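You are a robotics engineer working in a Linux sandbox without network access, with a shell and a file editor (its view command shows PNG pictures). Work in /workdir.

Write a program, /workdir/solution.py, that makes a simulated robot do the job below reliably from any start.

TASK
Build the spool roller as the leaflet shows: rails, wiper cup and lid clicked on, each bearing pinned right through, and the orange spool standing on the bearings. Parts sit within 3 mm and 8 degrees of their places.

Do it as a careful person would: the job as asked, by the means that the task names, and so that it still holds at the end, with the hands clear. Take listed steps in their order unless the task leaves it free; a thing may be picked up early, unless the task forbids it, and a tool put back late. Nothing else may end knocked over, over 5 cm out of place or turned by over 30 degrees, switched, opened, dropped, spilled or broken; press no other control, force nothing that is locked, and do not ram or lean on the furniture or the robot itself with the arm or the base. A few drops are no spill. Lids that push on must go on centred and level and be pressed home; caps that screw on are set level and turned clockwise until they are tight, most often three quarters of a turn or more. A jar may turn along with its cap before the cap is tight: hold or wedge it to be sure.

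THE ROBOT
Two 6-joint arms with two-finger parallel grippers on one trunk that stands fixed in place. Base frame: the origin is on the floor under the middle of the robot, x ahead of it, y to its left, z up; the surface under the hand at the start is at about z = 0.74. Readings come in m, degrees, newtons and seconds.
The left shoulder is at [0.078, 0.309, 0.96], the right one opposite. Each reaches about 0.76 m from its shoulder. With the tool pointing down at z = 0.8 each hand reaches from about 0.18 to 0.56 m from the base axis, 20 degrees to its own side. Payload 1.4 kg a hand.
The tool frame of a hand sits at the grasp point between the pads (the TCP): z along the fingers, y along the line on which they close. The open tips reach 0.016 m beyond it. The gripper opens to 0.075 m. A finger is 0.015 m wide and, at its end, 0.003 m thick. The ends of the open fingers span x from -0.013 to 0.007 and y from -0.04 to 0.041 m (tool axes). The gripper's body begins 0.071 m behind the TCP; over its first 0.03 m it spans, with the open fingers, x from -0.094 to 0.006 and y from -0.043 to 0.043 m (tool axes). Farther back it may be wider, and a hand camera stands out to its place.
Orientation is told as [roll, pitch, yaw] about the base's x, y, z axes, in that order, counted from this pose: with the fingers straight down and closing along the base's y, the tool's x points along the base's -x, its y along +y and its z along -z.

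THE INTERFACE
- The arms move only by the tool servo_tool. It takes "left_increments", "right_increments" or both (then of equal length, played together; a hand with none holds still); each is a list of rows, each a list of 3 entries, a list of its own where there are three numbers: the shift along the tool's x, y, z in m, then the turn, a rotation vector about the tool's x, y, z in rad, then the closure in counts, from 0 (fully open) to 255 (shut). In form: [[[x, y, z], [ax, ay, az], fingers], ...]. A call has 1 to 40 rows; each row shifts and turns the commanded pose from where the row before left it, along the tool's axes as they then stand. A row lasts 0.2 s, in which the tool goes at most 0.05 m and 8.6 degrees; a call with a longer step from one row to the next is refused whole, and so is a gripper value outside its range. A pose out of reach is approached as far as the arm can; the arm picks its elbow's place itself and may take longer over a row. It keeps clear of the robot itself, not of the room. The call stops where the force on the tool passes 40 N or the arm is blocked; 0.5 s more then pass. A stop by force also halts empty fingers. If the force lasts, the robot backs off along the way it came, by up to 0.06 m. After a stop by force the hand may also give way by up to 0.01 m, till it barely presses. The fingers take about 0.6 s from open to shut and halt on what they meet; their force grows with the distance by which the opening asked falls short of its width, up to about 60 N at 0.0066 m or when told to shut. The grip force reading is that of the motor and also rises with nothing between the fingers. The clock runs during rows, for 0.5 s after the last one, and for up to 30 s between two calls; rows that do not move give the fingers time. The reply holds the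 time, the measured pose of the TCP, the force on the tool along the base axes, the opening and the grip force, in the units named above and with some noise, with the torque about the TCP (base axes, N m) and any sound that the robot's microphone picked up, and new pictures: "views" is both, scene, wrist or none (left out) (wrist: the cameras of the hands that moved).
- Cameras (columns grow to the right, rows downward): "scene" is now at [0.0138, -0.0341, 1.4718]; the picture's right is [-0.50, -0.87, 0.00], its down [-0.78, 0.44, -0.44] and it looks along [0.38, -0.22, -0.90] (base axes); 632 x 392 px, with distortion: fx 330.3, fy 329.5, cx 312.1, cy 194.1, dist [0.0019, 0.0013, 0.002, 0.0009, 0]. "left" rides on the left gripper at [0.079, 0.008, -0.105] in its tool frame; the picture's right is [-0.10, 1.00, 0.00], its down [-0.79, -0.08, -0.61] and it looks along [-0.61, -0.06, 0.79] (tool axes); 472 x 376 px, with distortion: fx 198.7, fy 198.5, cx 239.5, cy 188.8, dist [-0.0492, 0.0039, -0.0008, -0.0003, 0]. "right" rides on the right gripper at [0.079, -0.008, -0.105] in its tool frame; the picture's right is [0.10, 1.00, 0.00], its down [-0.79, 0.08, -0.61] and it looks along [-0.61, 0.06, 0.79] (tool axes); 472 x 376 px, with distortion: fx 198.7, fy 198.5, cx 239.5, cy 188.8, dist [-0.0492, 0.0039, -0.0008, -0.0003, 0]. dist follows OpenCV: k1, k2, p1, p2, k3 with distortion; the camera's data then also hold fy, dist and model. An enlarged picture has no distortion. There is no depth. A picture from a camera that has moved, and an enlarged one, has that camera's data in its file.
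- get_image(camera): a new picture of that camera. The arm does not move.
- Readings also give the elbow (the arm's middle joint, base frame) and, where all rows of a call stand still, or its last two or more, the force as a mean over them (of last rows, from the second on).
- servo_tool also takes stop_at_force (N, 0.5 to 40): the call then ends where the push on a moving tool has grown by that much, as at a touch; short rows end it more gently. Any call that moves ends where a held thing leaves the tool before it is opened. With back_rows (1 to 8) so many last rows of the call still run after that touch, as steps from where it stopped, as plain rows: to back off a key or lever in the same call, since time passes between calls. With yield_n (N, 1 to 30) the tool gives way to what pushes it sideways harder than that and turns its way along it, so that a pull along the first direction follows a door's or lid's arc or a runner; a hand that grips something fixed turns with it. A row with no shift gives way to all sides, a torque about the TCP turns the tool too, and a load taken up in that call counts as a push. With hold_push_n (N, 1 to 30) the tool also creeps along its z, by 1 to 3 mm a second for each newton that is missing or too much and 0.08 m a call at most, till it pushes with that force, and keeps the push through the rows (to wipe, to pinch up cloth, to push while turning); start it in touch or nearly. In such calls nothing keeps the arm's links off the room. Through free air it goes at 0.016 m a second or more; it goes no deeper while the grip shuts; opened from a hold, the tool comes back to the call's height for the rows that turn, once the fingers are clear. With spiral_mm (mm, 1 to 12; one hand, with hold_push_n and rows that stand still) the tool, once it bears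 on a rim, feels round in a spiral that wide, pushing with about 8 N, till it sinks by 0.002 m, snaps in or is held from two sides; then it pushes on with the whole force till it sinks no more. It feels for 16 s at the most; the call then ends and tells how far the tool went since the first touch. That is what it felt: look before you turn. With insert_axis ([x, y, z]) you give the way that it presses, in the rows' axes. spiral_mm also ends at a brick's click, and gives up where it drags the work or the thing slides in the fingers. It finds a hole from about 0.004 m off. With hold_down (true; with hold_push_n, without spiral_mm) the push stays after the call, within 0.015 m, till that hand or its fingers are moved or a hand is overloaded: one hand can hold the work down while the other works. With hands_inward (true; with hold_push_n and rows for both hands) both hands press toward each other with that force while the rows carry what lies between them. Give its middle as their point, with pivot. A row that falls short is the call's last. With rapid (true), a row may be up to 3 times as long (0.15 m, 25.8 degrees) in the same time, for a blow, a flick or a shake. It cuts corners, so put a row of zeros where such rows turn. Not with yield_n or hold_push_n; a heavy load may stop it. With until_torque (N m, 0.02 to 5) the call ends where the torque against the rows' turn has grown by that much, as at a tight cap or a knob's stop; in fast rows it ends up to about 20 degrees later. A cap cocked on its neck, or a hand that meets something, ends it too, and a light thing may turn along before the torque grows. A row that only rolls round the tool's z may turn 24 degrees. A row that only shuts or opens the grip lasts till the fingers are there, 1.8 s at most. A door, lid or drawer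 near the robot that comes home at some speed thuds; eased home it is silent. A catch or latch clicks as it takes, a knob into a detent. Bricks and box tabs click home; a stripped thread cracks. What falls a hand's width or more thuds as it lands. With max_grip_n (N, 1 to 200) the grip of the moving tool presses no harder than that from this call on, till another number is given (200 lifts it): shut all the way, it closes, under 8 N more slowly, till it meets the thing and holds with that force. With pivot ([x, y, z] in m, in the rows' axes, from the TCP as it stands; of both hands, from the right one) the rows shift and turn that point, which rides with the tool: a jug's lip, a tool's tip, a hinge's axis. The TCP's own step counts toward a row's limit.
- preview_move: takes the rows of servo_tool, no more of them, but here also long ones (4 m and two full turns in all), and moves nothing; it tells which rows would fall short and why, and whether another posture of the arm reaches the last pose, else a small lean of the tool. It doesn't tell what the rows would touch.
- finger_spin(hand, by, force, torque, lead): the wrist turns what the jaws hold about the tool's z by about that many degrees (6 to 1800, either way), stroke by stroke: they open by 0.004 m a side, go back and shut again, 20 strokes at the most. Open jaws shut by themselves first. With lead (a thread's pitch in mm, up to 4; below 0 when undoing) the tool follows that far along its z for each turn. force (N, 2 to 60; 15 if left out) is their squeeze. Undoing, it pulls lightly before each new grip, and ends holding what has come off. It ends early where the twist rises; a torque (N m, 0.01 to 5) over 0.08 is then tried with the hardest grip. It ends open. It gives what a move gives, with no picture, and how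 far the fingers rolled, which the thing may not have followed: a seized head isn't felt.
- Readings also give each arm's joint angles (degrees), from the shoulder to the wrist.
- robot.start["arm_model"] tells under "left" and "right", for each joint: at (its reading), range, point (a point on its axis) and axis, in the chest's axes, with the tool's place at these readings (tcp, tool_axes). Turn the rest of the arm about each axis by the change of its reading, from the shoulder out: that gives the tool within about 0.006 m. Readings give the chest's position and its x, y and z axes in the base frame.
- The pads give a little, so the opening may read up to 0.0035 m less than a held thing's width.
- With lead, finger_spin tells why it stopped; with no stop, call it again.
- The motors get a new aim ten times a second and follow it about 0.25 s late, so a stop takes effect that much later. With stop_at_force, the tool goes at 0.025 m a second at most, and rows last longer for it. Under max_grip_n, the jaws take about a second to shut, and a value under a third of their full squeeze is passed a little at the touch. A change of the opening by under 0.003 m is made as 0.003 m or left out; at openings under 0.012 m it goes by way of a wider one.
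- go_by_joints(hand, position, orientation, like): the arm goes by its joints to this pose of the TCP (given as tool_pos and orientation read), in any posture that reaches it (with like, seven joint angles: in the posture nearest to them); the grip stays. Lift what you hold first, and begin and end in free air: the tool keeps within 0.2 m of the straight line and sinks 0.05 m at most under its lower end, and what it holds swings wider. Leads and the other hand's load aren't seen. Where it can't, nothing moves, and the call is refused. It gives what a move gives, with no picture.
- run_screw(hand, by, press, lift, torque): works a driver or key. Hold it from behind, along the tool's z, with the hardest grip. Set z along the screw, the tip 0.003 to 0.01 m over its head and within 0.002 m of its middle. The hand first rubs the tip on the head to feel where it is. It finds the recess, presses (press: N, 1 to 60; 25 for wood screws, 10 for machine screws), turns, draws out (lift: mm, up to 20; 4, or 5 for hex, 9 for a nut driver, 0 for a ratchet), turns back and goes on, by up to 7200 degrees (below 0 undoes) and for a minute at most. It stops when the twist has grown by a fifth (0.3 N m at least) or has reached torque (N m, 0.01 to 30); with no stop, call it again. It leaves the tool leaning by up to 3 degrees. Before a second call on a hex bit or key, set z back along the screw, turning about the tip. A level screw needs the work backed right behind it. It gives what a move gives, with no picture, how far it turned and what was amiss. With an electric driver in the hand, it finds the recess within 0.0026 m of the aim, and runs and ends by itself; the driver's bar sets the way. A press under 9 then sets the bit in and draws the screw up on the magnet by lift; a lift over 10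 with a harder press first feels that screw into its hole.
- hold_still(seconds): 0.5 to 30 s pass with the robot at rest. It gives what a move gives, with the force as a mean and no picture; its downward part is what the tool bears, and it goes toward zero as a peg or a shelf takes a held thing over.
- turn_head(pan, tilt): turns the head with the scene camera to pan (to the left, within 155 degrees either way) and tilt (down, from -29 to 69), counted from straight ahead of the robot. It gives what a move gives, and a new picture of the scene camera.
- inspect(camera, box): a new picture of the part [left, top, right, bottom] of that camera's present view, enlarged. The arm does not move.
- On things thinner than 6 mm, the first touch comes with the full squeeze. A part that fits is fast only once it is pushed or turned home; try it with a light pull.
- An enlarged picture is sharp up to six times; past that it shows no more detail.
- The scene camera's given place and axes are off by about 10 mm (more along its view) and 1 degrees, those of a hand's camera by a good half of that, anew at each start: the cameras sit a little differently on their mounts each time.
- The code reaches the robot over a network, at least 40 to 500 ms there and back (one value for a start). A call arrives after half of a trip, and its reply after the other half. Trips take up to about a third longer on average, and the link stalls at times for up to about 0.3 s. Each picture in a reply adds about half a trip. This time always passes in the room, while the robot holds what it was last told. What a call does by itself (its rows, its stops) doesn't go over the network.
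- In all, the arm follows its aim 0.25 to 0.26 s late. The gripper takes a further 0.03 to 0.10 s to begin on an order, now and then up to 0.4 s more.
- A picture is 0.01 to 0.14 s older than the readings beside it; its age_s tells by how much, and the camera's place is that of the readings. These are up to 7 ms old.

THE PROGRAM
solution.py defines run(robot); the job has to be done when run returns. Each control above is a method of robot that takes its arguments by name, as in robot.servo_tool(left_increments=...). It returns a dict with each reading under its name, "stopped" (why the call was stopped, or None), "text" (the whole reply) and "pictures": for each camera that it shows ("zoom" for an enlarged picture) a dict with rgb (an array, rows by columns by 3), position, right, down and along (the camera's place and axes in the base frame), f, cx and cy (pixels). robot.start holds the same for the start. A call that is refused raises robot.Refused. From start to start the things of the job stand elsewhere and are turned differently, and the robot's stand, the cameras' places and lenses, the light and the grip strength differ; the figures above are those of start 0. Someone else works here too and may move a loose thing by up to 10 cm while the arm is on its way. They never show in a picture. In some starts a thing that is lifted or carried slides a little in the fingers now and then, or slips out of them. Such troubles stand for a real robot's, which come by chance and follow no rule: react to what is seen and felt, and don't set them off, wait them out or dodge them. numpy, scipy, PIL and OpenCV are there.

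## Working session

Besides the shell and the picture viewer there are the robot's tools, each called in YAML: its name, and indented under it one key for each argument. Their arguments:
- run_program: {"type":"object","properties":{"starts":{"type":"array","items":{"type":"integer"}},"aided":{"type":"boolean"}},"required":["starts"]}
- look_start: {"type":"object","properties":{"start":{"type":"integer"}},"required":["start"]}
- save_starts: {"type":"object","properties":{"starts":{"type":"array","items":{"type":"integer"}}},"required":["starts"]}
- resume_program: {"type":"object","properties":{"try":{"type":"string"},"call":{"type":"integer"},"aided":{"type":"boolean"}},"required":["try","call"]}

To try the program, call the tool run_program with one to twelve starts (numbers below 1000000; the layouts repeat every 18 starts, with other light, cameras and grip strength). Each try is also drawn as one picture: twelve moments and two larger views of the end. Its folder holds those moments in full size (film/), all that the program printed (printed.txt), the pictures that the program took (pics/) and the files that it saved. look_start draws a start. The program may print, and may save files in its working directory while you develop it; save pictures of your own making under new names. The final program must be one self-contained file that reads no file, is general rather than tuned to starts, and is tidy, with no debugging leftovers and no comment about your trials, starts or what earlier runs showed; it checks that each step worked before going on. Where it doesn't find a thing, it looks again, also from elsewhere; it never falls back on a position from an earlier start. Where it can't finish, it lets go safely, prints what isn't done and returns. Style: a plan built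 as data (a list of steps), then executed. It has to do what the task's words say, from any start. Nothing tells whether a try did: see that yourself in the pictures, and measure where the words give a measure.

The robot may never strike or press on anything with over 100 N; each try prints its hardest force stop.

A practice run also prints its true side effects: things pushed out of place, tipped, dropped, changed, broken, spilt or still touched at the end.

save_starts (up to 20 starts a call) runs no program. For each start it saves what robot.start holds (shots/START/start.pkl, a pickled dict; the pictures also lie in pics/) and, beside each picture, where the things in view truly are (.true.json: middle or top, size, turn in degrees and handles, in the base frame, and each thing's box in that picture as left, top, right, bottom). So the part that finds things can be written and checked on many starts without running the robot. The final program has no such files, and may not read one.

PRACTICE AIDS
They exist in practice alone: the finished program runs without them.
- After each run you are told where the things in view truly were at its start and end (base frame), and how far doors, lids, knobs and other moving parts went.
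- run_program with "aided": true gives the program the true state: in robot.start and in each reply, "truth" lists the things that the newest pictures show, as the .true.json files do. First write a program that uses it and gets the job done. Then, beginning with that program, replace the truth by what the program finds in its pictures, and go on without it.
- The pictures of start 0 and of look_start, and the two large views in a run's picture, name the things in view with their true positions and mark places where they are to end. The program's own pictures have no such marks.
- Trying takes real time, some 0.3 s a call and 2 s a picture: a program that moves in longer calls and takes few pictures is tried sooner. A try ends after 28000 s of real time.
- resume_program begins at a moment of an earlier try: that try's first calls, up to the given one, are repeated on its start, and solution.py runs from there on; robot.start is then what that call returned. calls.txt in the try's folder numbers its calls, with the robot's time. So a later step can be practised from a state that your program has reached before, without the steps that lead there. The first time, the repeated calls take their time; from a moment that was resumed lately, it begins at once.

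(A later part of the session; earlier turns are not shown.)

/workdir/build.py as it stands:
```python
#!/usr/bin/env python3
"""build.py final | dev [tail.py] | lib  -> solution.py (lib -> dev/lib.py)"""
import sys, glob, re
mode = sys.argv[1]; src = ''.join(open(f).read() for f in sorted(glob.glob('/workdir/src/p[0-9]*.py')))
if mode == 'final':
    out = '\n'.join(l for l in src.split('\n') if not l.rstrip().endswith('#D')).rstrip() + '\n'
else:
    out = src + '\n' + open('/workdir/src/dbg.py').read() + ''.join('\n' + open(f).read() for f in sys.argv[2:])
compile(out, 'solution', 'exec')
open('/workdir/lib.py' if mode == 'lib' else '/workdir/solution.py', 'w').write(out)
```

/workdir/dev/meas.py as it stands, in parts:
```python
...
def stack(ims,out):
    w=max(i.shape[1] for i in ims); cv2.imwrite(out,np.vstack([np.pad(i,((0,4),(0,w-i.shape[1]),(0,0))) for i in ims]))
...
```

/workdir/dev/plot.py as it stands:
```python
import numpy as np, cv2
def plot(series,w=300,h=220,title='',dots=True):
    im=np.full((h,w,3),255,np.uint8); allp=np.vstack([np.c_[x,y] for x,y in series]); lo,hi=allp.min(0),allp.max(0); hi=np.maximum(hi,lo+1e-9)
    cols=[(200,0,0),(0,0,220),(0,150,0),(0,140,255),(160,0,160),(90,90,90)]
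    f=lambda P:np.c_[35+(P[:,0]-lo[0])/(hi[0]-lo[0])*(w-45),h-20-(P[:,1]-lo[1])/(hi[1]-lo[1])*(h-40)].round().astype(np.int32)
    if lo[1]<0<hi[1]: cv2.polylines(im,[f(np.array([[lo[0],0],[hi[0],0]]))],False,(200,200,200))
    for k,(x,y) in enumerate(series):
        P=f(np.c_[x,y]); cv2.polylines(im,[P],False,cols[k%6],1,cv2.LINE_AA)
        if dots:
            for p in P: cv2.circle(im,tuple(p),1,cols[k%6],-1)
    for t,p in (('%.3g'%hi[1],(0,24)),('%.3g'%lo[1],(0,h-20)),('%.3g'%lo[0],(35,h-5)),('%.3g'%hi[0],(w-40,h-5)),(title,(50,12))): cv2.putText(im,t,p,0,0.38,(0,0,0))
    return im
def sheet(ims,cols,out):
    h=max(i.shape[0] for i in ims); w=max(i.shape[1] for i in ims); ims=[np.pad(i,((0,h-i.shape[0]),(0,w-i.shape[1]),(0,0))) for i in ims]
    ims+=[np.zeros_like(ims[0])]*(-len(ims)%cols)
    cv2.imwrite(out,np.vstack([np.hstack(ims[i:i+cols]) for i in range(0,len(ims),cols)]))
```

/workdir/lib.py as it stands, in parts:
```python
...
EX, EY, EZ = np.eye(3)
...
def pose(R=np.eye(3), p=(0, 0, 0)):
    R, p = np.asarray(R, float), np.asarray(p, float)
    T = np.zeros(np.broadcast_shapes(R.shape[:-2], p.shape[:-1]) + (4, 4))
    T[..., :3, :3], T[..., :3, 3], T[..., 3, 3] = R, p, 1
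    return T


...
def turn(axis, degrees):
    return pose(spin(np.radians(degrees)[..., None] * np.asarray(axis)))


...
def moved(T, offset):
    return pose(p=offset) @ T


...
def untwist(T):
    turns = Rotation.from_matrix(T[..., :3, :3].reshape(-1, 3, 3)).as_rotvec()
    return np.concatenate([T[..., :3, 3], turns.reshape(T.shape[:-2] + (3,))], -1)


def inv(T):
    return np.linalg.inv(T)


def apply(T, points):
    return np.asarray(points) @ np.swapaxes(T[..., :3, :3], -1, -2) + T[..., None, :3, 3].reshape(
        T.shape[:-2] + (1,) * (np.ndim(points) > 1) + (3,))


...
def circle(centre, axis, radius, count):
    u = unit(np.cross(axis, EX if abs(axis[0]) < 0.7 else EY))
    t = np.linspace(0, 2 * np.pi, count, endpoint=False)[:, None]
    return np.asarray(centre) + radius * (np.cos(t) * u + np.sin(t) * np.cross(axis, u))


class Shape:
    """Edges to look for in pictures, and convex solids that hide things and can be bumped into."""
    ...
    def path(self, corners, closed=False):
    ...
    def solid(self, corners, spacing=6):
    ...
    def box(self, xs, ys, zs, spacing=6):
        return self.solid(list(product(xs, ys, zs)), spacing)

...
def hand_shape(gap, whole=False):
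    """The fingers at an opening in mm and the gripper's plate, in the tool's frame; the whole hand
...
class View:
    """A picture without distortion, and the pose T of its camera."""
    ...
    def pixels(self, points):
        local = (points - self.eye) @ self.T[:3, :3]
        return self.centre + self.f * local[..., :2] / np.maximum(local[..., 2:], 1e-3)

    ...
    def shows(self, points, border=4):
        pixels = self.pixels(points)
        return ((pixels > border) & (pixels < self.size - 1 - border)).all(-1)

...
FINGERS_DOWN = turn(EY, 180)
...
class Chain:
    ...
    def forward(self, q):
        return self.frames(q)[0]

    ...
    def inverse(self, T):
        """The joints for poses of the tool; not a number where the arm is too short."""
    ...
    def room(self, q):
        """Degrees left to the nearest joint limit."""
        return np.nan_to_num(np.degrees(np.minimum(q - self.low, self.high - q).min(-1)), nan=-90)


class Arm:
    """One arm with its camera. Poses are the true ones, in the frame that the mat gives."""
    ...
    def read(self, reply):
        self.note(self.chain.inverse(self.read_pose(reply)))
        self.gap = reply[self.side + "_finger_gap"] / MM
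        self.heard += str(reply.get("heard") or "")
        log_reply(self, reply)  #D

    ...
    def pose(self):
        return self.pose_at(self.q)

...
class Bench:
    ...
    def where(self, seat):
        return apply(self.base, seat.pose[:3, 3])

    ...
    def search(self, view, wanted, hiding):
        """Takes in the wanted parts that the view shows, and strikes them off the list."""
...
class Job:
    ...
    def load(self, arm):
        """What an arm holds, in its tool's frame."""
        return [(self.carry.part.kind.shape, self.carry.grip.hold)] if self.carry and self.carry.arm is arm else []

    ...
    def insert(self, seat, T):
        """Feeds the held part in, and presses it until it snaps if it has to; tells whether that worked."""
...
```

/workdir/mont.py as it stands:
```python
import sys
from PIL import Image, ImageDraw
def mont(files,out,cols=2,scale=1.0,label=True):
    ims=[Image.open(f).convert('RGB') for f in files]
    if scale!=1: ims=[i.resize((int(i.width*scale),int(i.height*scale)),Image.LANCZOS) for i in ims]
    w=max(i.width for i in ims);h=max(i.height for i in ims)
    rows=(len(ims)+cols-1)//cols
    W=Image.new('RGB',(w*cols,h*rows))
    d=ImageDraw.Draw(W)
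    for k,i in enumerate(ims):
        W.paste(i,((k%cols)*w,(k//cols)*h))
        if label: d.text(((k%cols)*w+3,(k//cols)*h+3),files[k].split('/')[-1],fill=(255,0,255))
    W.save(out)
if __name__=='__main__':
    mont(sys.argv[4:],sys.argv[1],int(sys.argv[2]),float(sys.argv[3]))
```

View /workdir/runs/028_start209/film.png

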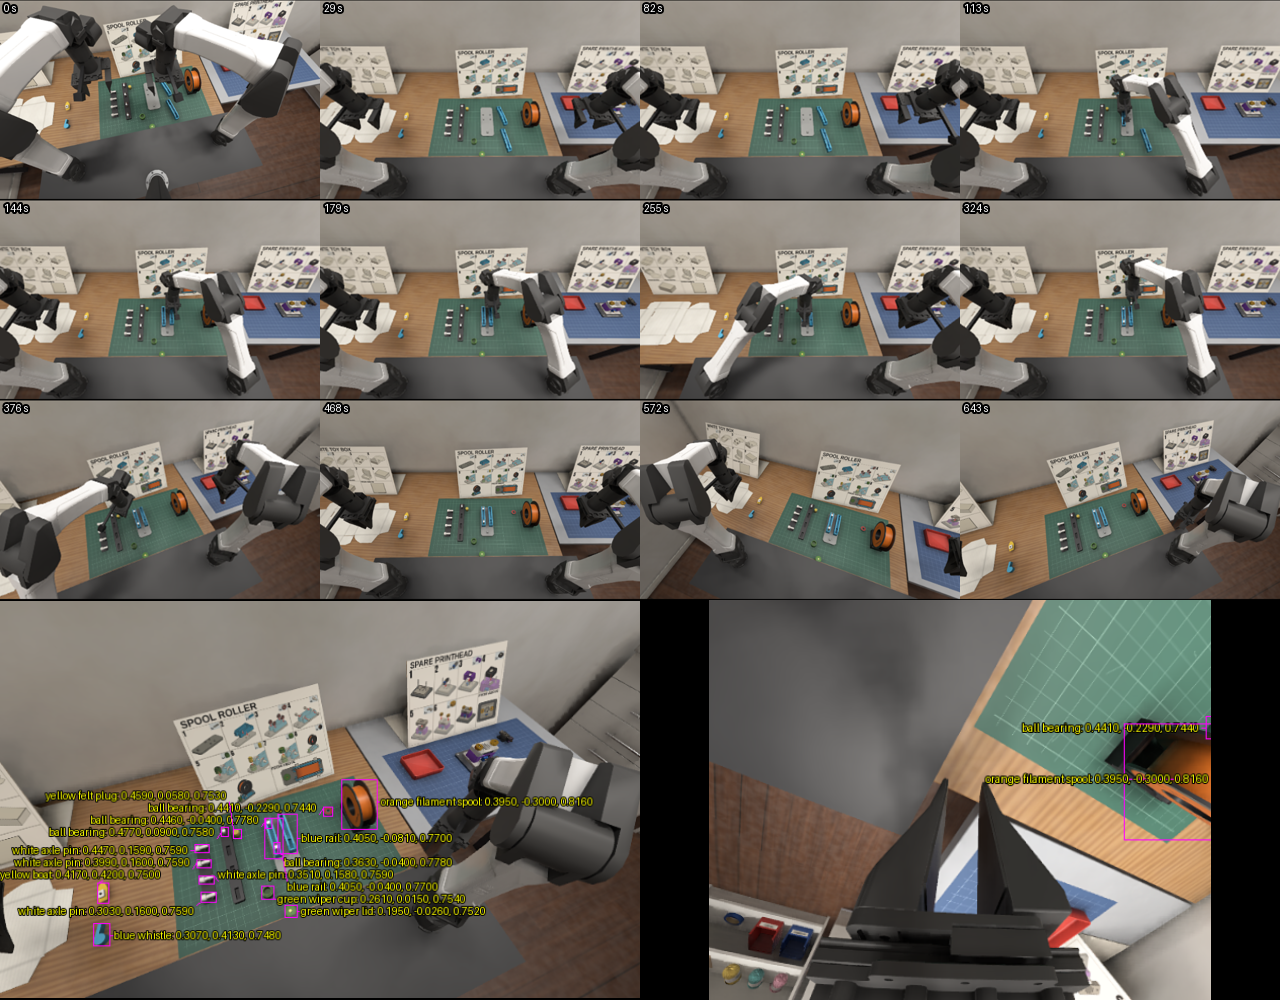

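```bash
cd /workdir && cat > dev/r_body.py <<'E'
def run(robot):
    arm = Arm(robot, 'right'); ch = arm.chain; out = []
    start = ch.forward(arm.aim)
    rng = np.random.default_rng(1)
    def probe(T0, d):
        qs = ch.inverse(np.array([moved(T0, d * k * 0.006) for k in range(37)]))
        ok = ch.room(qs) > 1
        if not ok[0]: return False
        n = int(np.argmin(ok)) if not ok.all() else 37
        if n < 8: return False
        poses = [*ch.forward(np.linspace(arm.aim, qs[0], 4)[1:]), *ch.forward(qs[1:n])]
        rows, last = [], start
        for T in poses:
            s = untwist(inv(last) @ T).tolist(); rows.append([s[:3], s[3:], 200]); last = T
        try: text = robot.preview_move(right_increments=rows)['text']
        except robot.Refused as e: text = 'REFUSED ' + str(e)
        out.append((np.array(poses), text)); return True
    while len(out) < 150:
        y, z = rng.uniform(-0.35, 0.12), rng.choice([0.75, 0.75, 0.78, 0.82, 0.88, 0.96])
        T = pose(p=(0.33, y, z)) @ turn(EZ, rng.uniform(-120, 170)) @ turn(EY, -rng.uniform(-30, 45)) @ turn(EX, rng.normal() * 10) @ FINGERS_DOWN
        probe(T, -EX)
    pickle.dump(out, open('probe.pkl', 'wb'))
    print(out[0][1][:400])
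E
python3 build.py dev dev/r_body.py
```

```text
(no output)
```

run_program:
  starts: [11]
  aided: true

```text
start 11: the program ran to its end; ended at 27 s after 150 calls; force stops 0; side effects: none; picture: runs/029_start11/film.png
truly, at the start (base frame, m): ball bearing middle [0.285, 0.09, 0.758], turned 0.0 degrees; white axle pin middle [0.303, 0.16, 0.759], turned 0.0 degrees; ball bearing middle [0.349, 0.09, 0.758], turned 0.0 degrees; white axle pin middle [0.351, 0.16, 0.759], turned 180.0 degrees; ball bearing middle [0.413, 0.09, 0.758], turned 0.0 degrees; white axle pin middle [0.399, 0.16, 0.759], turned 180.0 degrees; ball bearing middle [0.477, 0.09, 0.758], turned 0.0 degrees; white axle pin middle [0.447, 0.16, 0.759], turned 0.0 degrees; yellow felt plug middle [0.459, 0.058, 0.753], turned 3.0 degrees; orange filament spool middle [0.395, -0.3, 0.816], turned -85.0 degrees; blue rail middle [0.414, -0.149, 0.758], turned -73.0 degrees; blue rail middle [0.269, -0.155, 0.758], turned -77.0 degrees; green wiper cup middle [0.261, 0.015, 0.754], turned -27.0 degrees; green wiper lid middle [0.195, -0.026, 0.752], turned -36.0 degrees; roller base middle [0.382, -0.06, 0.75], turned -90.0 degrees; blue whistle middle [0.307, 0.413, 0.748], turned -10.0 degrees
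truly, at the end (base frame, m): ball bearing middle [0.285, 0.09, 0.758], turned 0.0 degrees; white axle pin middle [0.303, 0.16, 0.759], turned 0.0 degrees; ball bearing middle [0.349, 0.09, 0.758], turned 0.0 degrees; white axle pin middle [0.351, 0.16, 0.759], turned 180.0 degrees; ball bearing middle [0.413, 0.09, 0.758], turned 0.0 degrees; white axle pin middle [0.399, 0.16, 0.759], turned 180.0 degrees; ball bearing middle [0.477, 0.09, 0.758], turned 0.0 degrees; white axle pin middle [0.447, 0.16, 0.759], turned 0.0 degrees; yellow felt plug middle [0.459, 0.058, 0.753], turned 3.0 degrees; orange filament spool middle [0.395, -0.3, 0.816], turned -85.0 degrees; blue rail middle [0.414, -0.149, 0.758], turned -73.0 degrees; blue rail middle [0.269, -0.155, 0.758], turned -77.0 degrees; green wiper cup middle [0.261, 0.015, 0.754], turned -27.0 degrees; green wiper lid middle [0.195, -0.026, 0.752], turned -36.0 degrees; roller base middle [0.382, -0.06, 0.75], turned -90.0 degrees; blue whistle middle [0.307, 0.413, 0.748], turned -10.0 degrees
every row is in reach
```

```bash
cd /workdir && cat > /tmp/pb.py <<'E'
import sys,re; sys.path.insert(0,'/workdir')
import os; os.chdir('/tmp')
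from lib import *
out=pickle.load(open('/workdir/runs/029_start11/probe.pkl','rb'))
from collections import Counter
print(Counter(re.sub(r'[\d.]+','#',t)[:110] for _,t in out).most_common(8))
skin=hand_shape(16,True).skin
for poses,t in out:
    m=re.search(r'row (\d+): ([^;]*)',t)
    if m:
        k=int(m.group(1))-1; T=poses[k]; P=apply(T,skin)
        s=[]
        for lo,hi in ((0.74,0.80),(0.80,0.85),(0.85,0.9),(0.9,0.95),(0.95,1.3)):
            z=P[(P[:,2]>lo)&(P[:,2]<=hi)]
            s.append('%4.0f'%(z[:,0].min()*1000) if len(z) else '   -')
        print(k,m.group(2)[14:30],(T[:3,3]*1000).round(),' '.join(s))
E
python3 /tmp/pb.py | head -100
```

```text
[('right hand would fall short: row #, #, #, #, #, #, #, #, #, #, #, #, #, #, #, #, #, #, #, #, #, #, #, #, #, #,', 25), ('every row is in reach', 20), ("right hand would fall short: row #, #, #, #, #, #, #, #, #, #, #, #, # (row #: the arm would meet the robot's ", 10), ('right hand would fall short: row #, #, #, #, #, #, #, #, #, #, #, #, #, #, #, #, #, #, # (row #: the arm would', 8), ('right hand would fall short: row #, #, #, #, #, #, #, #, #, #, #, #, #, #, #, # (row #: the arm would meet the', 8), ('right hand would fall short: row #, #, #, #, #, #, #, #, #, #, #, #, #, # (row #: the arm would meet the robot', 7), ('right hand would fall short: row #, #, #, #, #, #, #, #, #, #, #, #, #, #, #, #, # (row #: the arm would meet ', 6), ('right hand would fall short: row #, #, #, #, #, #, #, #, #, #, #, #, #, #, #, #, #, #, #, # (row #: the arm wo', 5)]
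32 meet the robot's [ 150. -337.  960.]    -    -    -  137   54
22 meet the robot's [ 210. -254.  820.]    -  194  169  173  187
2 meet the other a [330. 111. 750.]  296  259  265  294  260
19 meet the robot's [228. -57. 750.]  207  175  179  200  185
35 meet the robot's [ 132. -331.  880.]    -    -  118  133   74
2 meet the other a [330. -29. 820.]    -  298  262  256  259
26 meet the robot's [ 186. -128.  750.]  170  175  134  137  257
25 meet the robot's [192. -12. 780.]  178  169  131  111  214
19 meet the robot's [228.  82. 780.]  208  193  167  172  175
26 meet the robot's [ 186. -235.  880.]    -    -  154   63   61
6 meet the robot's [306.  -9. 820.]    -  151  134  191  163
2 meet the other a [330.  31. 820.]    -  315  219  204  297
25 meet the robot's [192. 118. 750.]  176  174  134  142  240
1 meet the other a [343. -26. 835.]    -  327  307  289  269
13 meet the robot's [ 264. -152.  780.]  252  145  130  226  221
26 meet the robot's [186.  -9. 820.]    -  168   59   53   88
25 meet the robot's [ 192. -298.  750.]  176  169  107  112  211
27 meet the robot's [ 180. -314.  820.]    -  167  172   96   97
8 meet the robot's [ 294. -112.  750.]  154  143  204  200  175
11 meet the robot's [ 276. -241.  750.]  169  159  114  113   93
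6 meet the robot's [ 306. -342.  820.]    -  132  141  205  131
22 meet the robot's [210. -65. 750.]  183  171  145  196  201
20 meet the robot's [ 222. -338.  880.]    -    -  211  203  104
23 meet the robot's [ 204. -290.  780.]  190  177  117  118  204
15 meet the robot's [252. -66. 750.]  216  170  173  194  159
23 meet the robot's [ 204. -215.  780.]  184  167  138  122  151
25 meet the robot's [192. -96. 880.]    -    -  170  135  103
30 meet the robot's [ 162. -334.  960.]    -    -    -  150   96
15 meet the robot's [ 252. -260.  750.]  223  136  132  219  209
20 meet the robot's [222.  98. 750.]  167  166  183  179  174
30 meet the robot's [ 162. -339.  880.]    -    -  147  132  126
26 meet the robot's [186. -68. 750.]  170  172  123  134  242
20 meet the robot's [222.  -2. 750.]  192  163  163  198  198
31 meet the robot's [ 156. -312.  880.]    -    -  141  127   90
6 meet the robot's [ 306. -288.  750.]  148  143  214  185  170
23 meet the robot's [204. -35. 820.]    -  188  178  183  180
2 meet the other a [330. 103. 880.]    -    -  267  264  277
15 meet the robot's [252. -88. 750.]  230  136  133  235  230
23 meet the robot's [204. -87. 780.]  189  176  159  146  211
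21 meet the robot's [ 216. -178.  780.]  196  175  176  159  168
15 meet the robot's [ 252. -312.  750.]  225  149  147  228  222
17 meet the robot's [ 240. -224.  750.]  213  181  175  207  180
1 meet the other a [339. -28. 827.]    -  317  290  288  289
14 meet the robot's [258. -96. 750.]  157  149  192  181  164
26 meet the robot's [186.  79. 750.]  172  166  101  106  215
23 meet the robot's [ 204. -173.  820.]    -  182  162  131  148
22 meet the robot's [210.  42. 820.]    -  190  184  156  167
30 meet the robot's [162. -95. 780.]  149  161  113   89  108
4 meet the robot's [318. -25. 820.]    -  148  142  216  149
24 meet the robot's [198.  33. 780.]  184  173  115  116  209
22 meet the robot's [ 210. -327.  750.]  187  175  179  203  211
26 meet the robot's [186. -17. 750.]  173  169   98  104  223
22 meet the robot's [210. -99. 750.]  184  173  170  174  204
22 meet the robot's [ 210. -128.  750.]  189  163  166  213  226
26 meet the robot's [ 186. -257.  880.]    -    -  169  144  145
18 meet the robot's [ 234. -272.  750.]  157  150  166  149  139
20 meet the robot's [ 222. -180.  960.]    -    -    -  215   76
23 meet the robot's [ 204. -274.  820.]    -  195  197  104  107
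31 meet the robot's [ 156. -226.  880.]    -    -  127  110  111
2 meet the other a [330. -17. 820.]    -  292  247  246  223
6 meet the robot's [ 306. -304.  750.]  136  147  209  181  160
15 meet the robot's [ 252. -225.  780.]  224  177  178  167  168
20 meet the robot's [ 222. -341.  820.]    -  190   80   71  128
9 meet the robot's [ 288. -176.  750.]  169  145  204  223  205
15 meet the robot's [252. -24. 750.]  218  174  179  208  171
7 meet the robot's [ 300. -122.  820.]    -  146  129  186  153
10 meet the robot's [ 282. -151.  750.]  259  144  140  243  227
23 meet the robot's [ 204. -156.  820.]    -  187  192  190  214
2 meet the other a [330.  -8. 750.]  184  203  248  212  221
21 meet the robot's [216.  74. 750.]  189  179  193  204  211
18 meet the robot's [ 234. -317.  750.]  156  138  130  124  142
5 meet the robot's [ 312. -117.  750.]  145  140  218  186  168
11 meet the robot's [ 276. -113.  750.]  171  164  121  127  115
25 meet the robot's [ 192. -123.  820.]    -  171   55   48  129
2 meet the other a [330.  57. 880.]    -    -  298  248  202
2 meet the other a [330.  -6. 820.]    -  277  226  226  187
29 meet the robot's [ 168. -167.  880.]    -    -  154  156   83
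22 meet the robot's [ 210. -192.  750.]  183  170  133  194  195
29 meet the robot's [ 168. -244.  750.]  154  170  102  111  249
17 meet the robot's [ 240. -177.  750.]  131  139  187  184  169
1 meet the other a [344.  18. 849.]    -  331  317  231  229
29 meet the robot's [ 168. -302.  960.]    -    -    -  162   -1
25 meet the robot's [ 192. -348.  960.]    -    -    -  179  105
20 meet the robot's [ 222. -216.  750.]  147  146  195  193  190
10 meet the robot's [282. -68. 750.]  259  145  142  246  230
26 meet the robot's [ 186. -248.  820.]    -  171  183  141  119
27 meet the robot's [180.  22. 780.]  168  174   88   90  212
28 meet the robot's [174.  69. 750.]  164  164   78   83  208
18 meet the robot's [234. -15. 820.]    -  132  118  154  110
29 meet the robot's [ 168. -212.  750.]  156  115   82   90  224
37 meet the robot's [ 120. -288.  960.]    -    -    -  109   15
5 meet the robot's [312. -66. 780.]  161  139  195  198  164
2 meet the other a [330.  89. 820.]    -  310  177  172  232
23 meet the robot's [ 204. -243.  820.]    -  188  184  166  177
35 meet the robot's [ 132. -281.  960.]    -    -    -  122   41
8 meet the robot's [ 294. -193.  750.]  155  144  209  209  187
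25 meet the robot's [192.  -3. 820.]    -  179  166   96   98
37 meet the robot's [120. -26. 880.]    -    -  103  -28  -38
29 meet the robot's [ 168. -313.  960.]    -    -    -  156   95Exception ignored on flushing sys.stdout:
BrokenPipeError: [Errno 32] Broken pipe
```

```bash
cd /workdir && cat > /tmp/pb.py <<'E'
import sys,re; sys.path.insert(0,'/workdir')
import os; os.chdir('/tmp')
from lib import *
out=pickle.load(open('/workdir/runs/029_start11/probe.pkl','rb'))
skin=hand_shape(16,True).skin
hits=[];free=[]
for poses,t in out:
    m=re.search(r'row (\d+): ([^;]*)',t)
    if m and 'body' in m.group(2) and int(m.group(1))>3: hits.append(poses[int(m.group(1))-1])
    elif not m: free.append(poses[-1])
def dist(T,xf,zt):
    P=apply(T,skin); d=np.c_[P[:,0]-xf,P[:,2]-zt]
    D=np.where((d>0).any(1),np.linalg.norm(d.clip(0),axis=1),d.max(1)); k=D.argmin()
    return D[k]*1000,skin[k]*1000
res=[]
for xf in np.arange(.10,.19,.005):
  for zt in np.arange(.76,.92,.005):
    d=np.array([dist(T,xf,zt)[0] for T in hits]); res.append((np.median(np.abs(d-np.median(d))),xf,zt,np.median(d),np.percentile(d,(5,95)).round()))
for r in sorted(res,key=lambda r:r[0])[:6]: print(np.round(r[:4],3),r[4])
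_,xf,zt,*_=sorted(res,key=lambda r:r[0])[0]
for T in sorted(hits,key=lambda T:dist(T,xf,zt)[0])[::3]+sorted(hits,key=lambda T:dist(T,xf,zt)[0])[-12:]:
    d,p=dist(T,xf,zt); print('%.0f'%d,p.round(),(T[:3,3]*1000).round())
print([round(dist(T,xf,zt)[0]) for T in free])
E
python3 /tmp/pb.py
```

```text
[  9.37   0.18   0.88 -13.55] [-43.  68.]
[ 9.49  0.18  0.86 -7.73] [-38.  78.]
[  9.49   0.18   0.87 -12.73] [-43.  73.]
[ 9.64  0.18  0.87 -8.55] [-38.  73.]
[10.24  0.17  0.86 -3.55] [-33.  78.]
[ 10.28   0.18   0.88 -11.49] [-39.  68.]
-54 [ 110.   22. -140.] [ 240. -177.  750.]
-46 [ 110.   22. -140.] [ 234. -239.  750.]
-42 [ 110.  -22. -140.] [ 294. -112.  750.]
-40 [ 110.   22. -125.] [ 306. -342.  820.]
-38 [ 110.   22. -110.] [ 282. -151.  750.]
-36 [ 110.  -22. -103.] [ 264. -133.  780.]
-36 [ 6. 11. 16.] [162. -95. 780.]
-33 [ 110.   22. -103.] [ 252. -260.  750.]
-31 [ 110.  -22. -103.] [ 264. -152.  780.]
-30 [ 110.   22. -103.] [234. -15. 820.]
-28 [ 110.   22. -103.] [252. -88. 750.]
-26 [ -94.   44. -100.] [ 276. -241.  750.]
-22 [  6. -11.  16.] [174.  69. 750.]
-19 [  8. -44. -68.] [186.  79. 750.]
-19 [  5. -32. -51.] [186.  -9. 820.]
-18 [  75.   22. -103.] [210. -65. 750.]
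-17 [ 6. 11. 16.] [180.  22. 780.]
-16 [  6. -11.  16.] [ 186. -128.  750.]
-15 [-94.  44. -68.] [252. -66. 750.]
-14 [ -7. -10.  16.] [ 156. -298.  880.]
-13 [  8.  44. -68.] [204. -87. 780.]
-12 [  8. -44. -68.] [210. -99. 750.]
-12 [-7. 10. 16.] [ 162. -339.  880.]
-11 [  8. -44. -68.] [192. 118. 750.]
-11 [-94. -44. -68.] [ 240. -190.  780.]
-10 [-94.  44. -68.] [228. -57. 750.]
-10 [  8.  44. -68.] [ 210. -327.  750.]
-9 [-94.  44. -68.] [228.  -2. 750.]
-8 [  5.  28. -42.] [ 204. -173.  820.]
-7 [  6. -12.  10.] [ 186. -235.  880.]
-5 [-8. 11. 11.] [192. -96. 880.]
-3 [-57.  44. -68.] [228.  82. 780.]
1 [  5. -32. -51.] [204. -35. 820.]
3 [-7. 10. 16.] [ 204. -243.  820.]
28 [ 6. 15. -5.] [ 222. -338.  880.]
67 [ 6. 11. 16.] [ 168. -302.  960.]
68 [-7. 10. 16.] [ 192. -348.  960.]
69 [-7. 10. 16.] [ 150. -337.  960.]
77 [ 6. 11. 16.] [ 222. -180.  960.]
67 [-7. 10. 16.] [ 162. -299.  960.]
67 [ -7. -10.  16.] [ 114. -205.  960.]
67 [ 6. 11. 16.] [ 168. -302.  960.]
67 [ -7. -10.  16.] [ 132. -281.  960.]
67 [  6. -11.  16.] [ 168. -313.  960.]
68 [-7. 10. 16.] [ 192. -348.  960.]
68 [ 6. 11. 16.] [ 162. -334.  960.]
68 [  6. -11.  16.] [120. -55. 960.]
69 [-7. 10. 16.] [ 150. -337.  960.]
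69 [ -7. -10.  16.] [ 144. -328.  960.]
69 [ -7. -10.  16.] [ 120. -288.  960.]
77 [ 6. 11. 16.] [ 222. -180.  960.]
[69, -13, -13, -12, -12, 69, 110, -11, 42, 67, 56, 67, -12, 114, 67, -13, 89, 66, -54, 68]
```

```bash
cd /workdir && cat >> /tmp/pb.py <<'E'
print('----')
from scipy.optimize import least_squares, differential_evolution
fing=hand_shape(16,False).skin
motor=Shape().box((-91, -10), (-30, 30), (-260, -100), 22).skin
hits=np.array([T for T in hits if T[2,3]<0.9])
PF=apply(hits,np.vstack([fing,motor]))
def slab(P,xf,zb,zt):
    d=np.stack([P[...,0]-xf,P[...,2]-zt,zb-P[...,2]],-1)
    return np.where((d>0).any(-1),np.linalg.norm(d.clip(0),axis=-1),d.max(-1))
def res(v):
    xf,zb,zt,cx,cz,r=v
    a=slab(PF,xf,zb,zt).min(1); b=slab(apply(hits,np.array([cx,-0.008,cz])),xf,zb,zt)-r
    return np.c_[a,b]*1000
f=lambda v:np.minimum(np.abs(res(v).min(1)+3),10).mean()
r=differential_evolution(f,[(.14,.2),(.7,.85),(.82,.92),(.06,.11),(-.15,-.09),(0,.03)],seed=0,maxiter=40,popsize=10,tol=1e-3)
print(r.x*1000,r.fun); R=res(r.x); print(np.sort(R.min(1)).round())
for k in np.argsort(R.min(1))[[0,1,2,3,-8,-7,-6,-5,-4,-3,-2,-1]]: print(R[k].round(),(hits[k][:3,3]*1000).round(),hits[k][:3,2].round(2),hits[k][:3,0].round(2))
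E
python3 /tmp/pb.py | sed -n '/----/,$p'
```

```text
----
[ 200.    849.52  857.57   94.84 -119.39    8.44] 3.146169266769529
[-10.  -6.  -4.  -4.  -4.  -4.  -4.  -4.  -4.  -4.  -4.  -4.  -4.  -4.  -4.  -4.  -4.  -4.  -4.  -4.  -4.  -4.  -4.  -4.  -4.  -4.  -4.  -4.  -3.  -3.  -3.  -3.  -3.  -3.  -3.  -3.  -3.  -3.  -3.
  -3.  -3.  -3.  -3.  -3.  -3.  -3.  -3.  -3.  -3.  -3.  -3.  -3.  -3.  -3.  -3.  -3.  -3.  -3.  -3.  -2.  -2.  -2.  -2.  -2.  -2.  -1.  -1.  -1.  -0.   0.   1.   1.   2.   3.   3.   4.   4.   4.
   4.   4.   4.   5.   5.   5.   5.   5.   5.   5.   5.   6.   6.   7.   7.  10.  10.  15.  20.  26.  28.  29.  30.  36.  38.]
[ 51. -10.] [ 300. -251.  780.] [ 0.41 -0.02 -0.91] [-0.91 -0.05 -0.41]
[48. -6.] [318. -25. 820.] [ 0.65 -0.1  -0.75] [-0.73  0.21 -0.65]
[-4. 53.] [228.  79. 750.] [ 0.07  0.58 -0.81] [-0.05 -0.81 -0.58]
[-4. 42.] [180.  22. 780.] [-0.18  0.12 -0.98] [-0.94 -0.31  0.13]
[ 15. 127.] [ 222. -338.  880.] [ 0.04 -0.45 -0.89] [-0.99 -0.17  0.04]
[32. 20.] [ 288. -176.  750.] [ 0.29 -0.31 -0.9 ] [-0.83  0.39 -0.4 ]
[42. 26.] [312. -66. 780.] [ 0.59 -0.31 -0.75] [-0.8  -0.08 -0.6 ]
[28. 30.] [ 294. -112.  750.] [ 0.42 -0.2  -0.88] [-0.73  0.5  -0.46]
[29. 54.] [ 306. -304.  750.] [ 0.56  0.23 -0.8 ] [-0.78 -0.17 -0.6 ]
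[30. 34.] [ 294. -193.  750.] [ 0.38 -0.32 -0.87] [-0.77  0.4  -0.49]
[36. 49.] [ 306. -288.  750.] [ 0.5  -0.3  -0.81] [-0.76  0.3  -0.58]
[38. 49.] [ 312. -117.  750.] [ 0.57  0.09 -0.82] [-0.81 -0.08 -0.58]
```

```bash
cd /workdir && cat > /tmp/pb2.py <<'E'
exec(open('/tmp/pb.py').read().split('def dist')[0])
from scipy.optimize import differential_evolution
fine=Shape()
h=hand_shape(16,False)
for hull in h.hulls: fine.solid(hull*1000,5)
fing=fine.skin[::3]
motor=Shape().box((-91, -10), (-30, 30), (-260, -100), 12).skin
hits=np.array(hits); free=np.array(free)
allp=np.concatenate([hits,free]); PF=apply(allp,np.vstack([fing,motor])); n=len(hits)
def slab(P,xf,zb,zt):
    d=np.stack([P[...,0]-xf,P[...,2]-zt,zb-P[...,2]],-1)
    return np.where((d>0).any(-1),np.linalg.norm(d.clip(0),axis=-1),d.max(-1))
def res(v):
    xf,zb,zt,m,cx,cz,r,sz=v
    a=slab(PF,xf,zb,zt).min(1)-m; b=slab(apply(allp,np.linspace([0,0,sz],[cx,-0.008,cz],8)),xf,zb,zt).min(1)-r-m
    return np.c_[a,b]*1000
def f(v):
    R=res(v).min(1); return (np.minimum(np.abs(R[:n]+3),12).sum()+(-R[n:]).clip(0,12).sum())/n
r=differential_evolution(f,[(.14,.22),(.72,.86),(.82,.92),(0,.04),(.06,.13),(-.15,-.09),(0,.03),(-.16,-.09)],seed=0,maxiter=45,popsize=6,tol=1e-3,polish=False)
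print(r.x*1000,r.fun); R=res(r.x); print(np.sort(R[:n].min(1)).round(),R[n:].min(1).round())
for k in np.argsort(R[:n].min(1))[[0,1,2,3,*range(-14,0)]]: print(R[k].round(),(hits[k][:3,3]*1000).round(),hits[k][:3,2].round(2),hits[k][:3,0].round(2))
E
time python3 /tmp/pb2.py
```

```text
[ 217.5   850.88  826.99   19.92  103.86  -93.18    0.53 -153.75] 2.9502608600362192
[ -4.  -4.  -4.  -4.  -3.  -3.  -3.  -3.  -3.  -3.  -3.  -3.  -3.  -3.  -3.  -3.  -3.  -3.  -3.  -3.  -3.  -3.  -3.  -3.  -3.  -3.  -3.  -3.  -3.  -3.  -3.  -3.  -3.  -3.  -3.  -3.  -3.  -3.  -3.
  -3.  -3.  -3.  -3.  -3.  -3.  -3.  -3.  -3.  -3.  -3.  -3.  -3.  -3.  -3.  -3.  -3.  -3.  -3.  -3.  -3.  -3.  -3.  -3.  -3.  -3.  -3.  -3.  -3.  -3.  -3.  -3.  -3.  -3.  -3.  -3.  -3.  -3.  -3.
  -3.  -3.  -3.  -3.  -3.  -2.  -2.  -2.  -2.  -2.  15.  15.  15.  15.  16.  16.  16.  17.  17.  17.  18.  19.  19.  21.  22.  95.  96.  96.  96.  97.  97.  98.  98.  98.  98. 100. 100.] [ 97.  20.  19.  16.  18.  98. 113.  17.   5.  95.  14.  95.  16. 118.  96.  19.  98.  97.  -3.  96.]
[ 1. -4.] [ 294. -193.  750.] [ 0.38 -0.32 -0.87] [-0.77  0.4  -0.49]
[15. -4.] [282. -68. 750.] [ 0.22  0.12 -0.97] [-0.96 -0.15 -0.23]
[-3. -4.] [ 234. -239.  750.] [ 0.26  0.43 -0.86] [-0.35 -0.79 -0.5 ]
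[36. -4.] [318. -25. 820.] [ 0.65 -0.1  -0.75] [-0.73  0.21 -0.65]
[ 21. 160.] [ 132. -138.  880.] [ 0.32 -0.27 -0.91] [ 0.77 -0.48  0.42]
[ 22. 161.] [ 132. -331.  880.] [-0.42 -0.08 -0.9 ] [-0.88 -0.21  0.43]
[ 95. 131.] [ 168. -302.  960.] [ 0.59  0.08 -0.8 ] [-0.7  -0.44 -0.56]
[ 96. 149.] [ 168. -313.  960.] [ 0.17 -0.42 -0.89] [-0.16  0.88 -0.44]
[ 96. 181.] [ 162. -334.  960.] [ 0.13  0.19 -0.97] [-0.24 -0.94 -0.22]
[ 96. 139.] [120. -55. 960.] [ 0.49 -0.14 -0.86] [-0.81  0.28 -0.51]
[ 97. 118.] [ 222. -180.  960.] [ 0.48  0.42 -0.77] [-0.59 -0.5  -0.64]
[ 97. 219.] [ 132. -281.  960.] [-0.18  0.13 -0.98] [-0.98 -0.09  0.17]
[ 98. 211.] [ 120. -288.  960.] [-0.06 -0.   -1.  ] [-0.94 -0.34  0.05]
[ 98. 215.] [ 150. -337.  960.] [-0.06 -0.08 -1.  ] [-0.8  -0.59  0.09]
[ 98. 215.] [ 144. -328.  960.] [-0.05  0.08 -1.  ] [-0.54  0.83  0.09]
[ 98. 228.] [ 114. -205.  960.] [-0.2   0.24 -0.95] [-0.91  0.32  0.27]
[100. 234.] [ 192. -348.  960.] [ 0.1  -0.3  -0.95] [ 0.17 -0.93  0.31]
[100. 241.] [ 162. -299.  960.] [ 0.05 -0.45 -0.89] [-0.22 -0.88  0.43]
real	0m54.274s
user	0m45.479s
sys	0m8.633s
```

```bash
cd /workdir && python3 mont.py /tmp/m.png 4 0.8 runs/028_start209/v/{002,003,004,005,007,008,009,014,069,070,072,073}.png; ls runs/028_start209/pics | head -3
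```

```text
000_left.json
000_left.png
000_right.jsonTraceback (most recent call last):
  File "/workdir/mont.py", line 15, in <module>
    mont(sys.argv[4:],sys.argv[1],int(sys.argv[2]),float(sys.argv[3]))
    ~~~~^^^^^^^^^^^^^^^^^^^^^^^^^^^^^^^^^^^^^^^^^^^^^^^^^^^^^^^^^^^^^^
  File "/workdir/mont.py", line 4, in mont
    ims=[Image.open(f).convert('RGB') for f in files]
         ~~~~~~~~~~^^^
    fp = builtins.open(filename, "rb")
FileNotFoundError: [Errno 2] No such file or directory: 'runs/028_start209/v/069.png'
```

View /tmp/m.png

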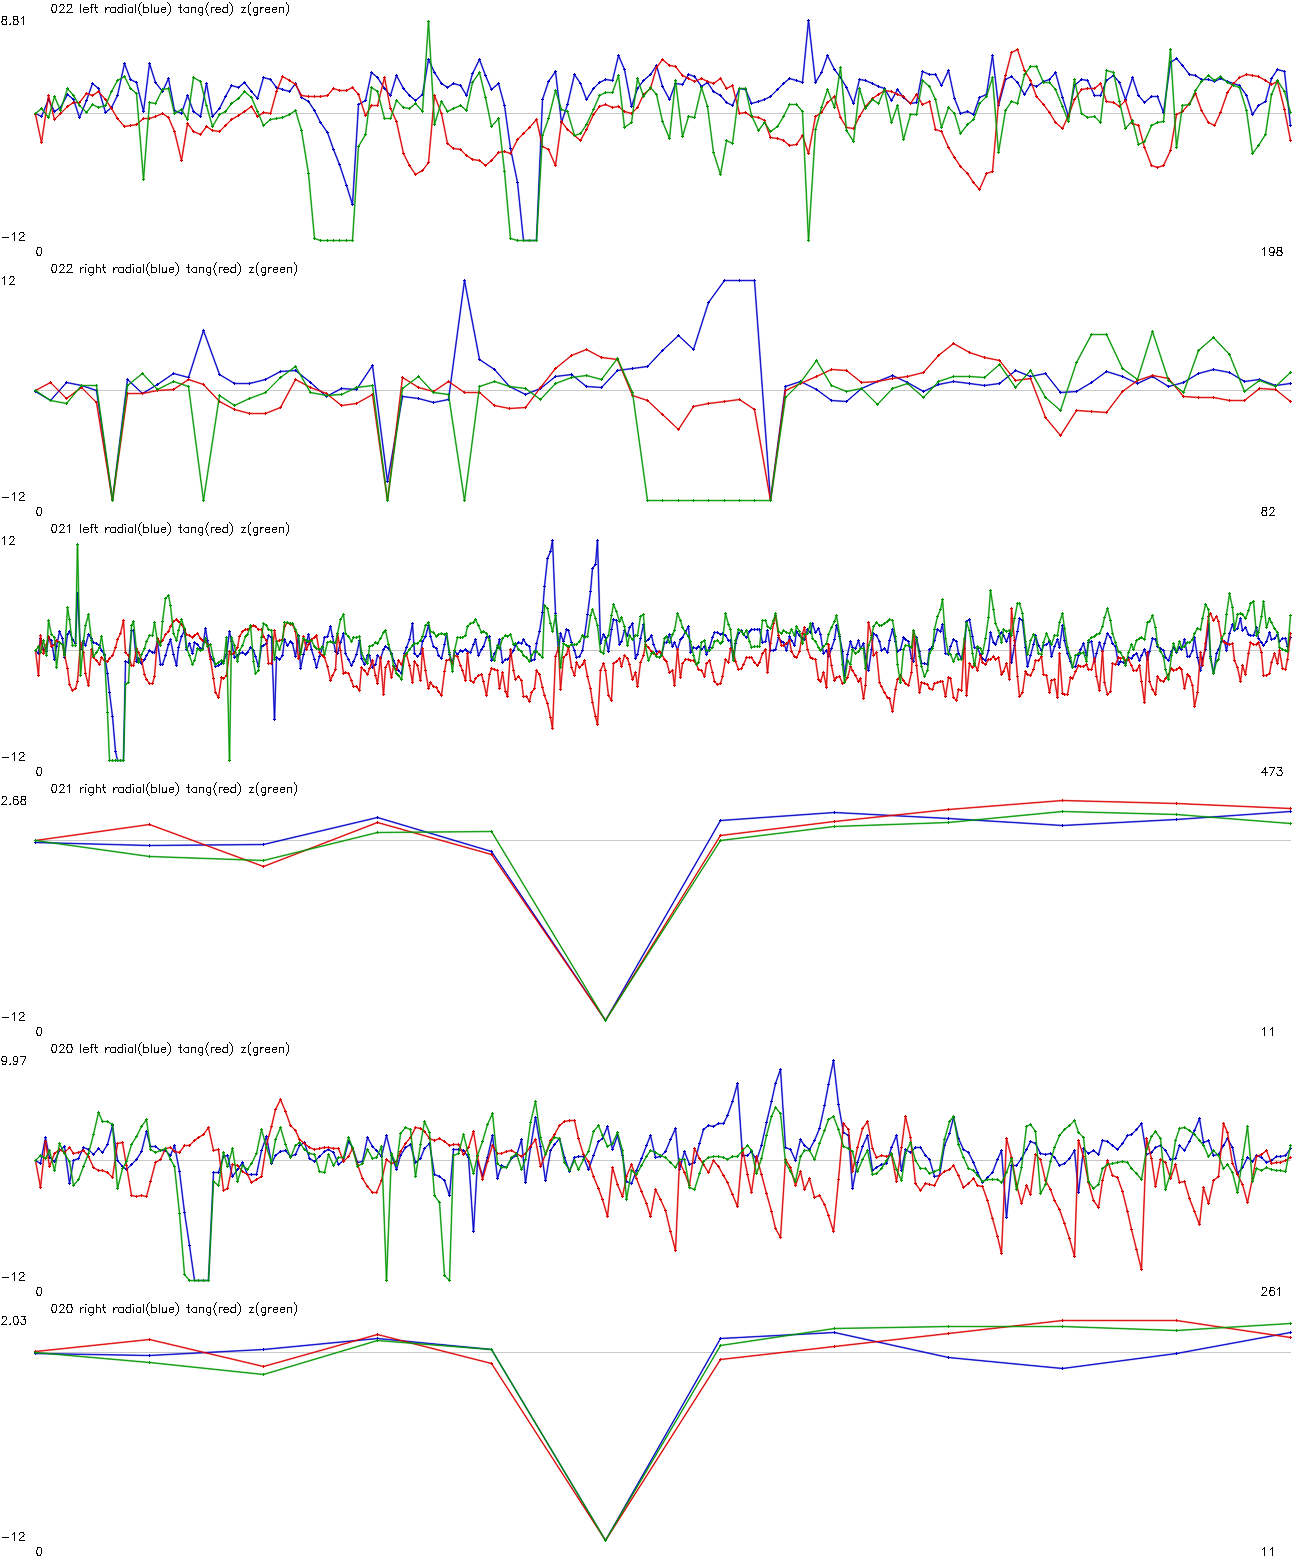

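```bash
cd /workdir && cat > /tmp/slab.py <<'E'
import sys,glob,json; sys.path.insert(0,'/workdir'); sys.path.insert(0,'/workdir/dev')
import os; os.chdir('/tmp')
from lib import *
import plot
ims=[]
vs=[]
for f in sorted(glob.glob('/workdir/runs/028_start209/v/*.pkl')):
    d=pickle.load(open(f,'rb')); v=View(d['picture']); v.T=d['T']
    P=np.array([(0.15,y,0.84) for y in np.arange(-0.35,0.36,0.02)])
    if (v.shows(P)&(((P-v.eye)@v.T[:3,2])>0.02)).sum()>3: vs.append(v)
st=pickle.load(open('/workdir/shots/11/start.pkl','rb')); vs=[View(st['pictures']['scene'])]+vs[:5]
for v in vs:
    im=v.rgb[...,::-1].copy()
    for x,z,c in ((0.15,0.84,(0,0,255)),(0.15,0.86,(255,0,255)),(0.17,0.84,(0,255,255)),(0.13,0.84,(255,255,0))):
        for a in v.pixels(np.array([(x,y,z) for y in np.arange(-0.45,0.46,0.01)])): cv2.circle(im,tuple(np.round(a).astype(int).clip(-999,999)),1,c,-1)
    ims.append(im)
print(len(vs)); plot.sheet(ims,3,'/tmp/m.png')
E
python3 /tmp/slab.py
```

```text
6
```

View /tmp/m.png

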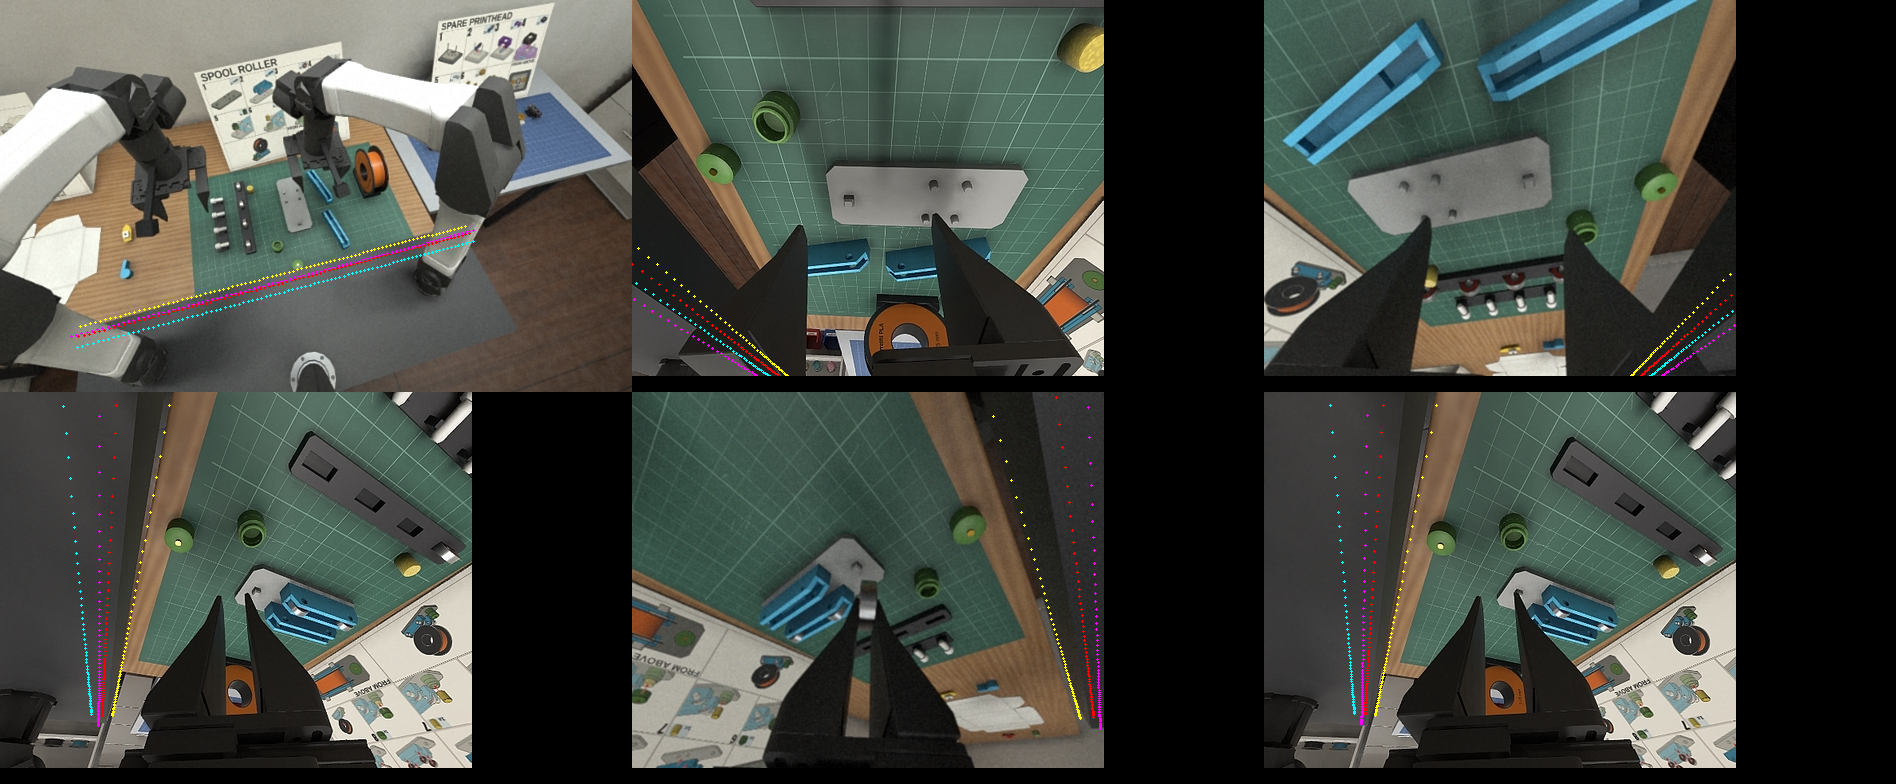

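```bash
cd /workdir && cat > /tmp/pb3.py <<'E'
exec(open('/tmp/pb.py').read().split('skin=')[0])
def skin_for(cx):
    s=Shape(); s.skin=hand_shape(16,False).skin.copy()
    s.box((-91, -10), (-30, 30), (-260, -100), 22).box((-140, -40), (-40, 40), (-240, -170), 30)
    s.box((-10, 80), (-14, 14), (-134, -120), 18).box((72, cx), (-20, 20), (-135, -100), 14)
    return s.skin
lines=[]
for poses,t in out:
    m=re.search(r'row (\d+): ([^;]*)',t)
    if m and ('body' not in m.group(2) or int(m.group(1))<=3): continue
    if poses[-1][2,3]>0.9: continue
    lines.append((poses[2:],int(m.group(1))-3 if m else len(poses)-2))
for cx in (98,110):
  sk=skin_for(cx); Ps=[apply(p,sk) for p,_ in lines]
  for xf,zb,zt in product((.175,.18,.185),(.79,.81),(.86,.87)):
    d=[]
    for P,(p,k) in zip(Ps,lines):
        bad=((P[...,0]<xf)&(P[...,2]>zb)&(P[...,2]<zt)).any(1); j=bad.argmax() if bad.any() else len(p)
        d.append(6*(k-j))
    print(cx,xf,zb,zt,np.percentile(d,(0,3,10,50,90,100)).round())
E
python3 /tmp/pb3.py | tail -24
```

```text
98 0.175 0.79 0.86 [-114.  -82.  -24.    0.   24.   72.]
98 0.175 0.79 0.87 [-42. -22. -11.  12.  60.  84.]
98 0.175 0.81 0.86 [-114.  -82.  -24.    0.   24.   72.]
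98 0.175 0.81 0.87 [-42. -22. -11.   6.  60.  84.]
98 0.18 0.79 0.86 [-114.  -82.  -24.    6.   30.   78.]
98 0.18 0.79 0.87 [-36. -16.  -5.  18.  60.  90.]
98 0.18 0.81 0.86 [-114.  -82.  -24.    6.   30.   78.]
98 0.18 0.81 0.87 [-36. -16.  -5.  12.  60.  90.]
98 0.185 0.79 0.86 [-114.  -82.  -24.   12.   36.   84.]
98 0.185 0.79 0.87 [-30. -10.   0.  24.  66.  90.]
98 0.185 0.81 0.86 [-114.  -82.  -24.   12.   36.   84.]
98 0.185 0.81 0.87 [-30. -10.   0.  18.  66.  90.]
110 0.175 0.79 0.86 [-114.  -82.  -24.    0.   30.   84.]
110 0.175 0.79 0.87 [-42. -22. -11.  12.  65.  96.]
110 0.175 0.81 0.86 [-114.  -82.  -24.    0.   30.   84.]
110 0.175 0.81 0.87 [-42. -22. -11.   6.  65.  96.]
110 0.18 0.79 0.86 [-114.  -82.  -24.    6.   36.   90.]
110 0.18 0.79 0.87 [-36. -16.  -5.  18.  71. 102.]
110 0.18 0.81 0.86 [-114.  -82.  -24.    6.   36.   90.]
110 0.18 0.81 0.87 [-36. -16.  -5.  12.  71. 102.]
110 0.185 0.79 0.86 [-114.  -82.  -24.   12.   42.   96.]
110 0.185 0.79 0.87 [-30. -10.   0.  24.  72. 102.]
110 0.185 0.81 0.86 [-114.  -82.  -24.   12.   42.   96.]
110 0.185 0.81 0.87 [-30. -10.   0.  18.  72. 102.]
```

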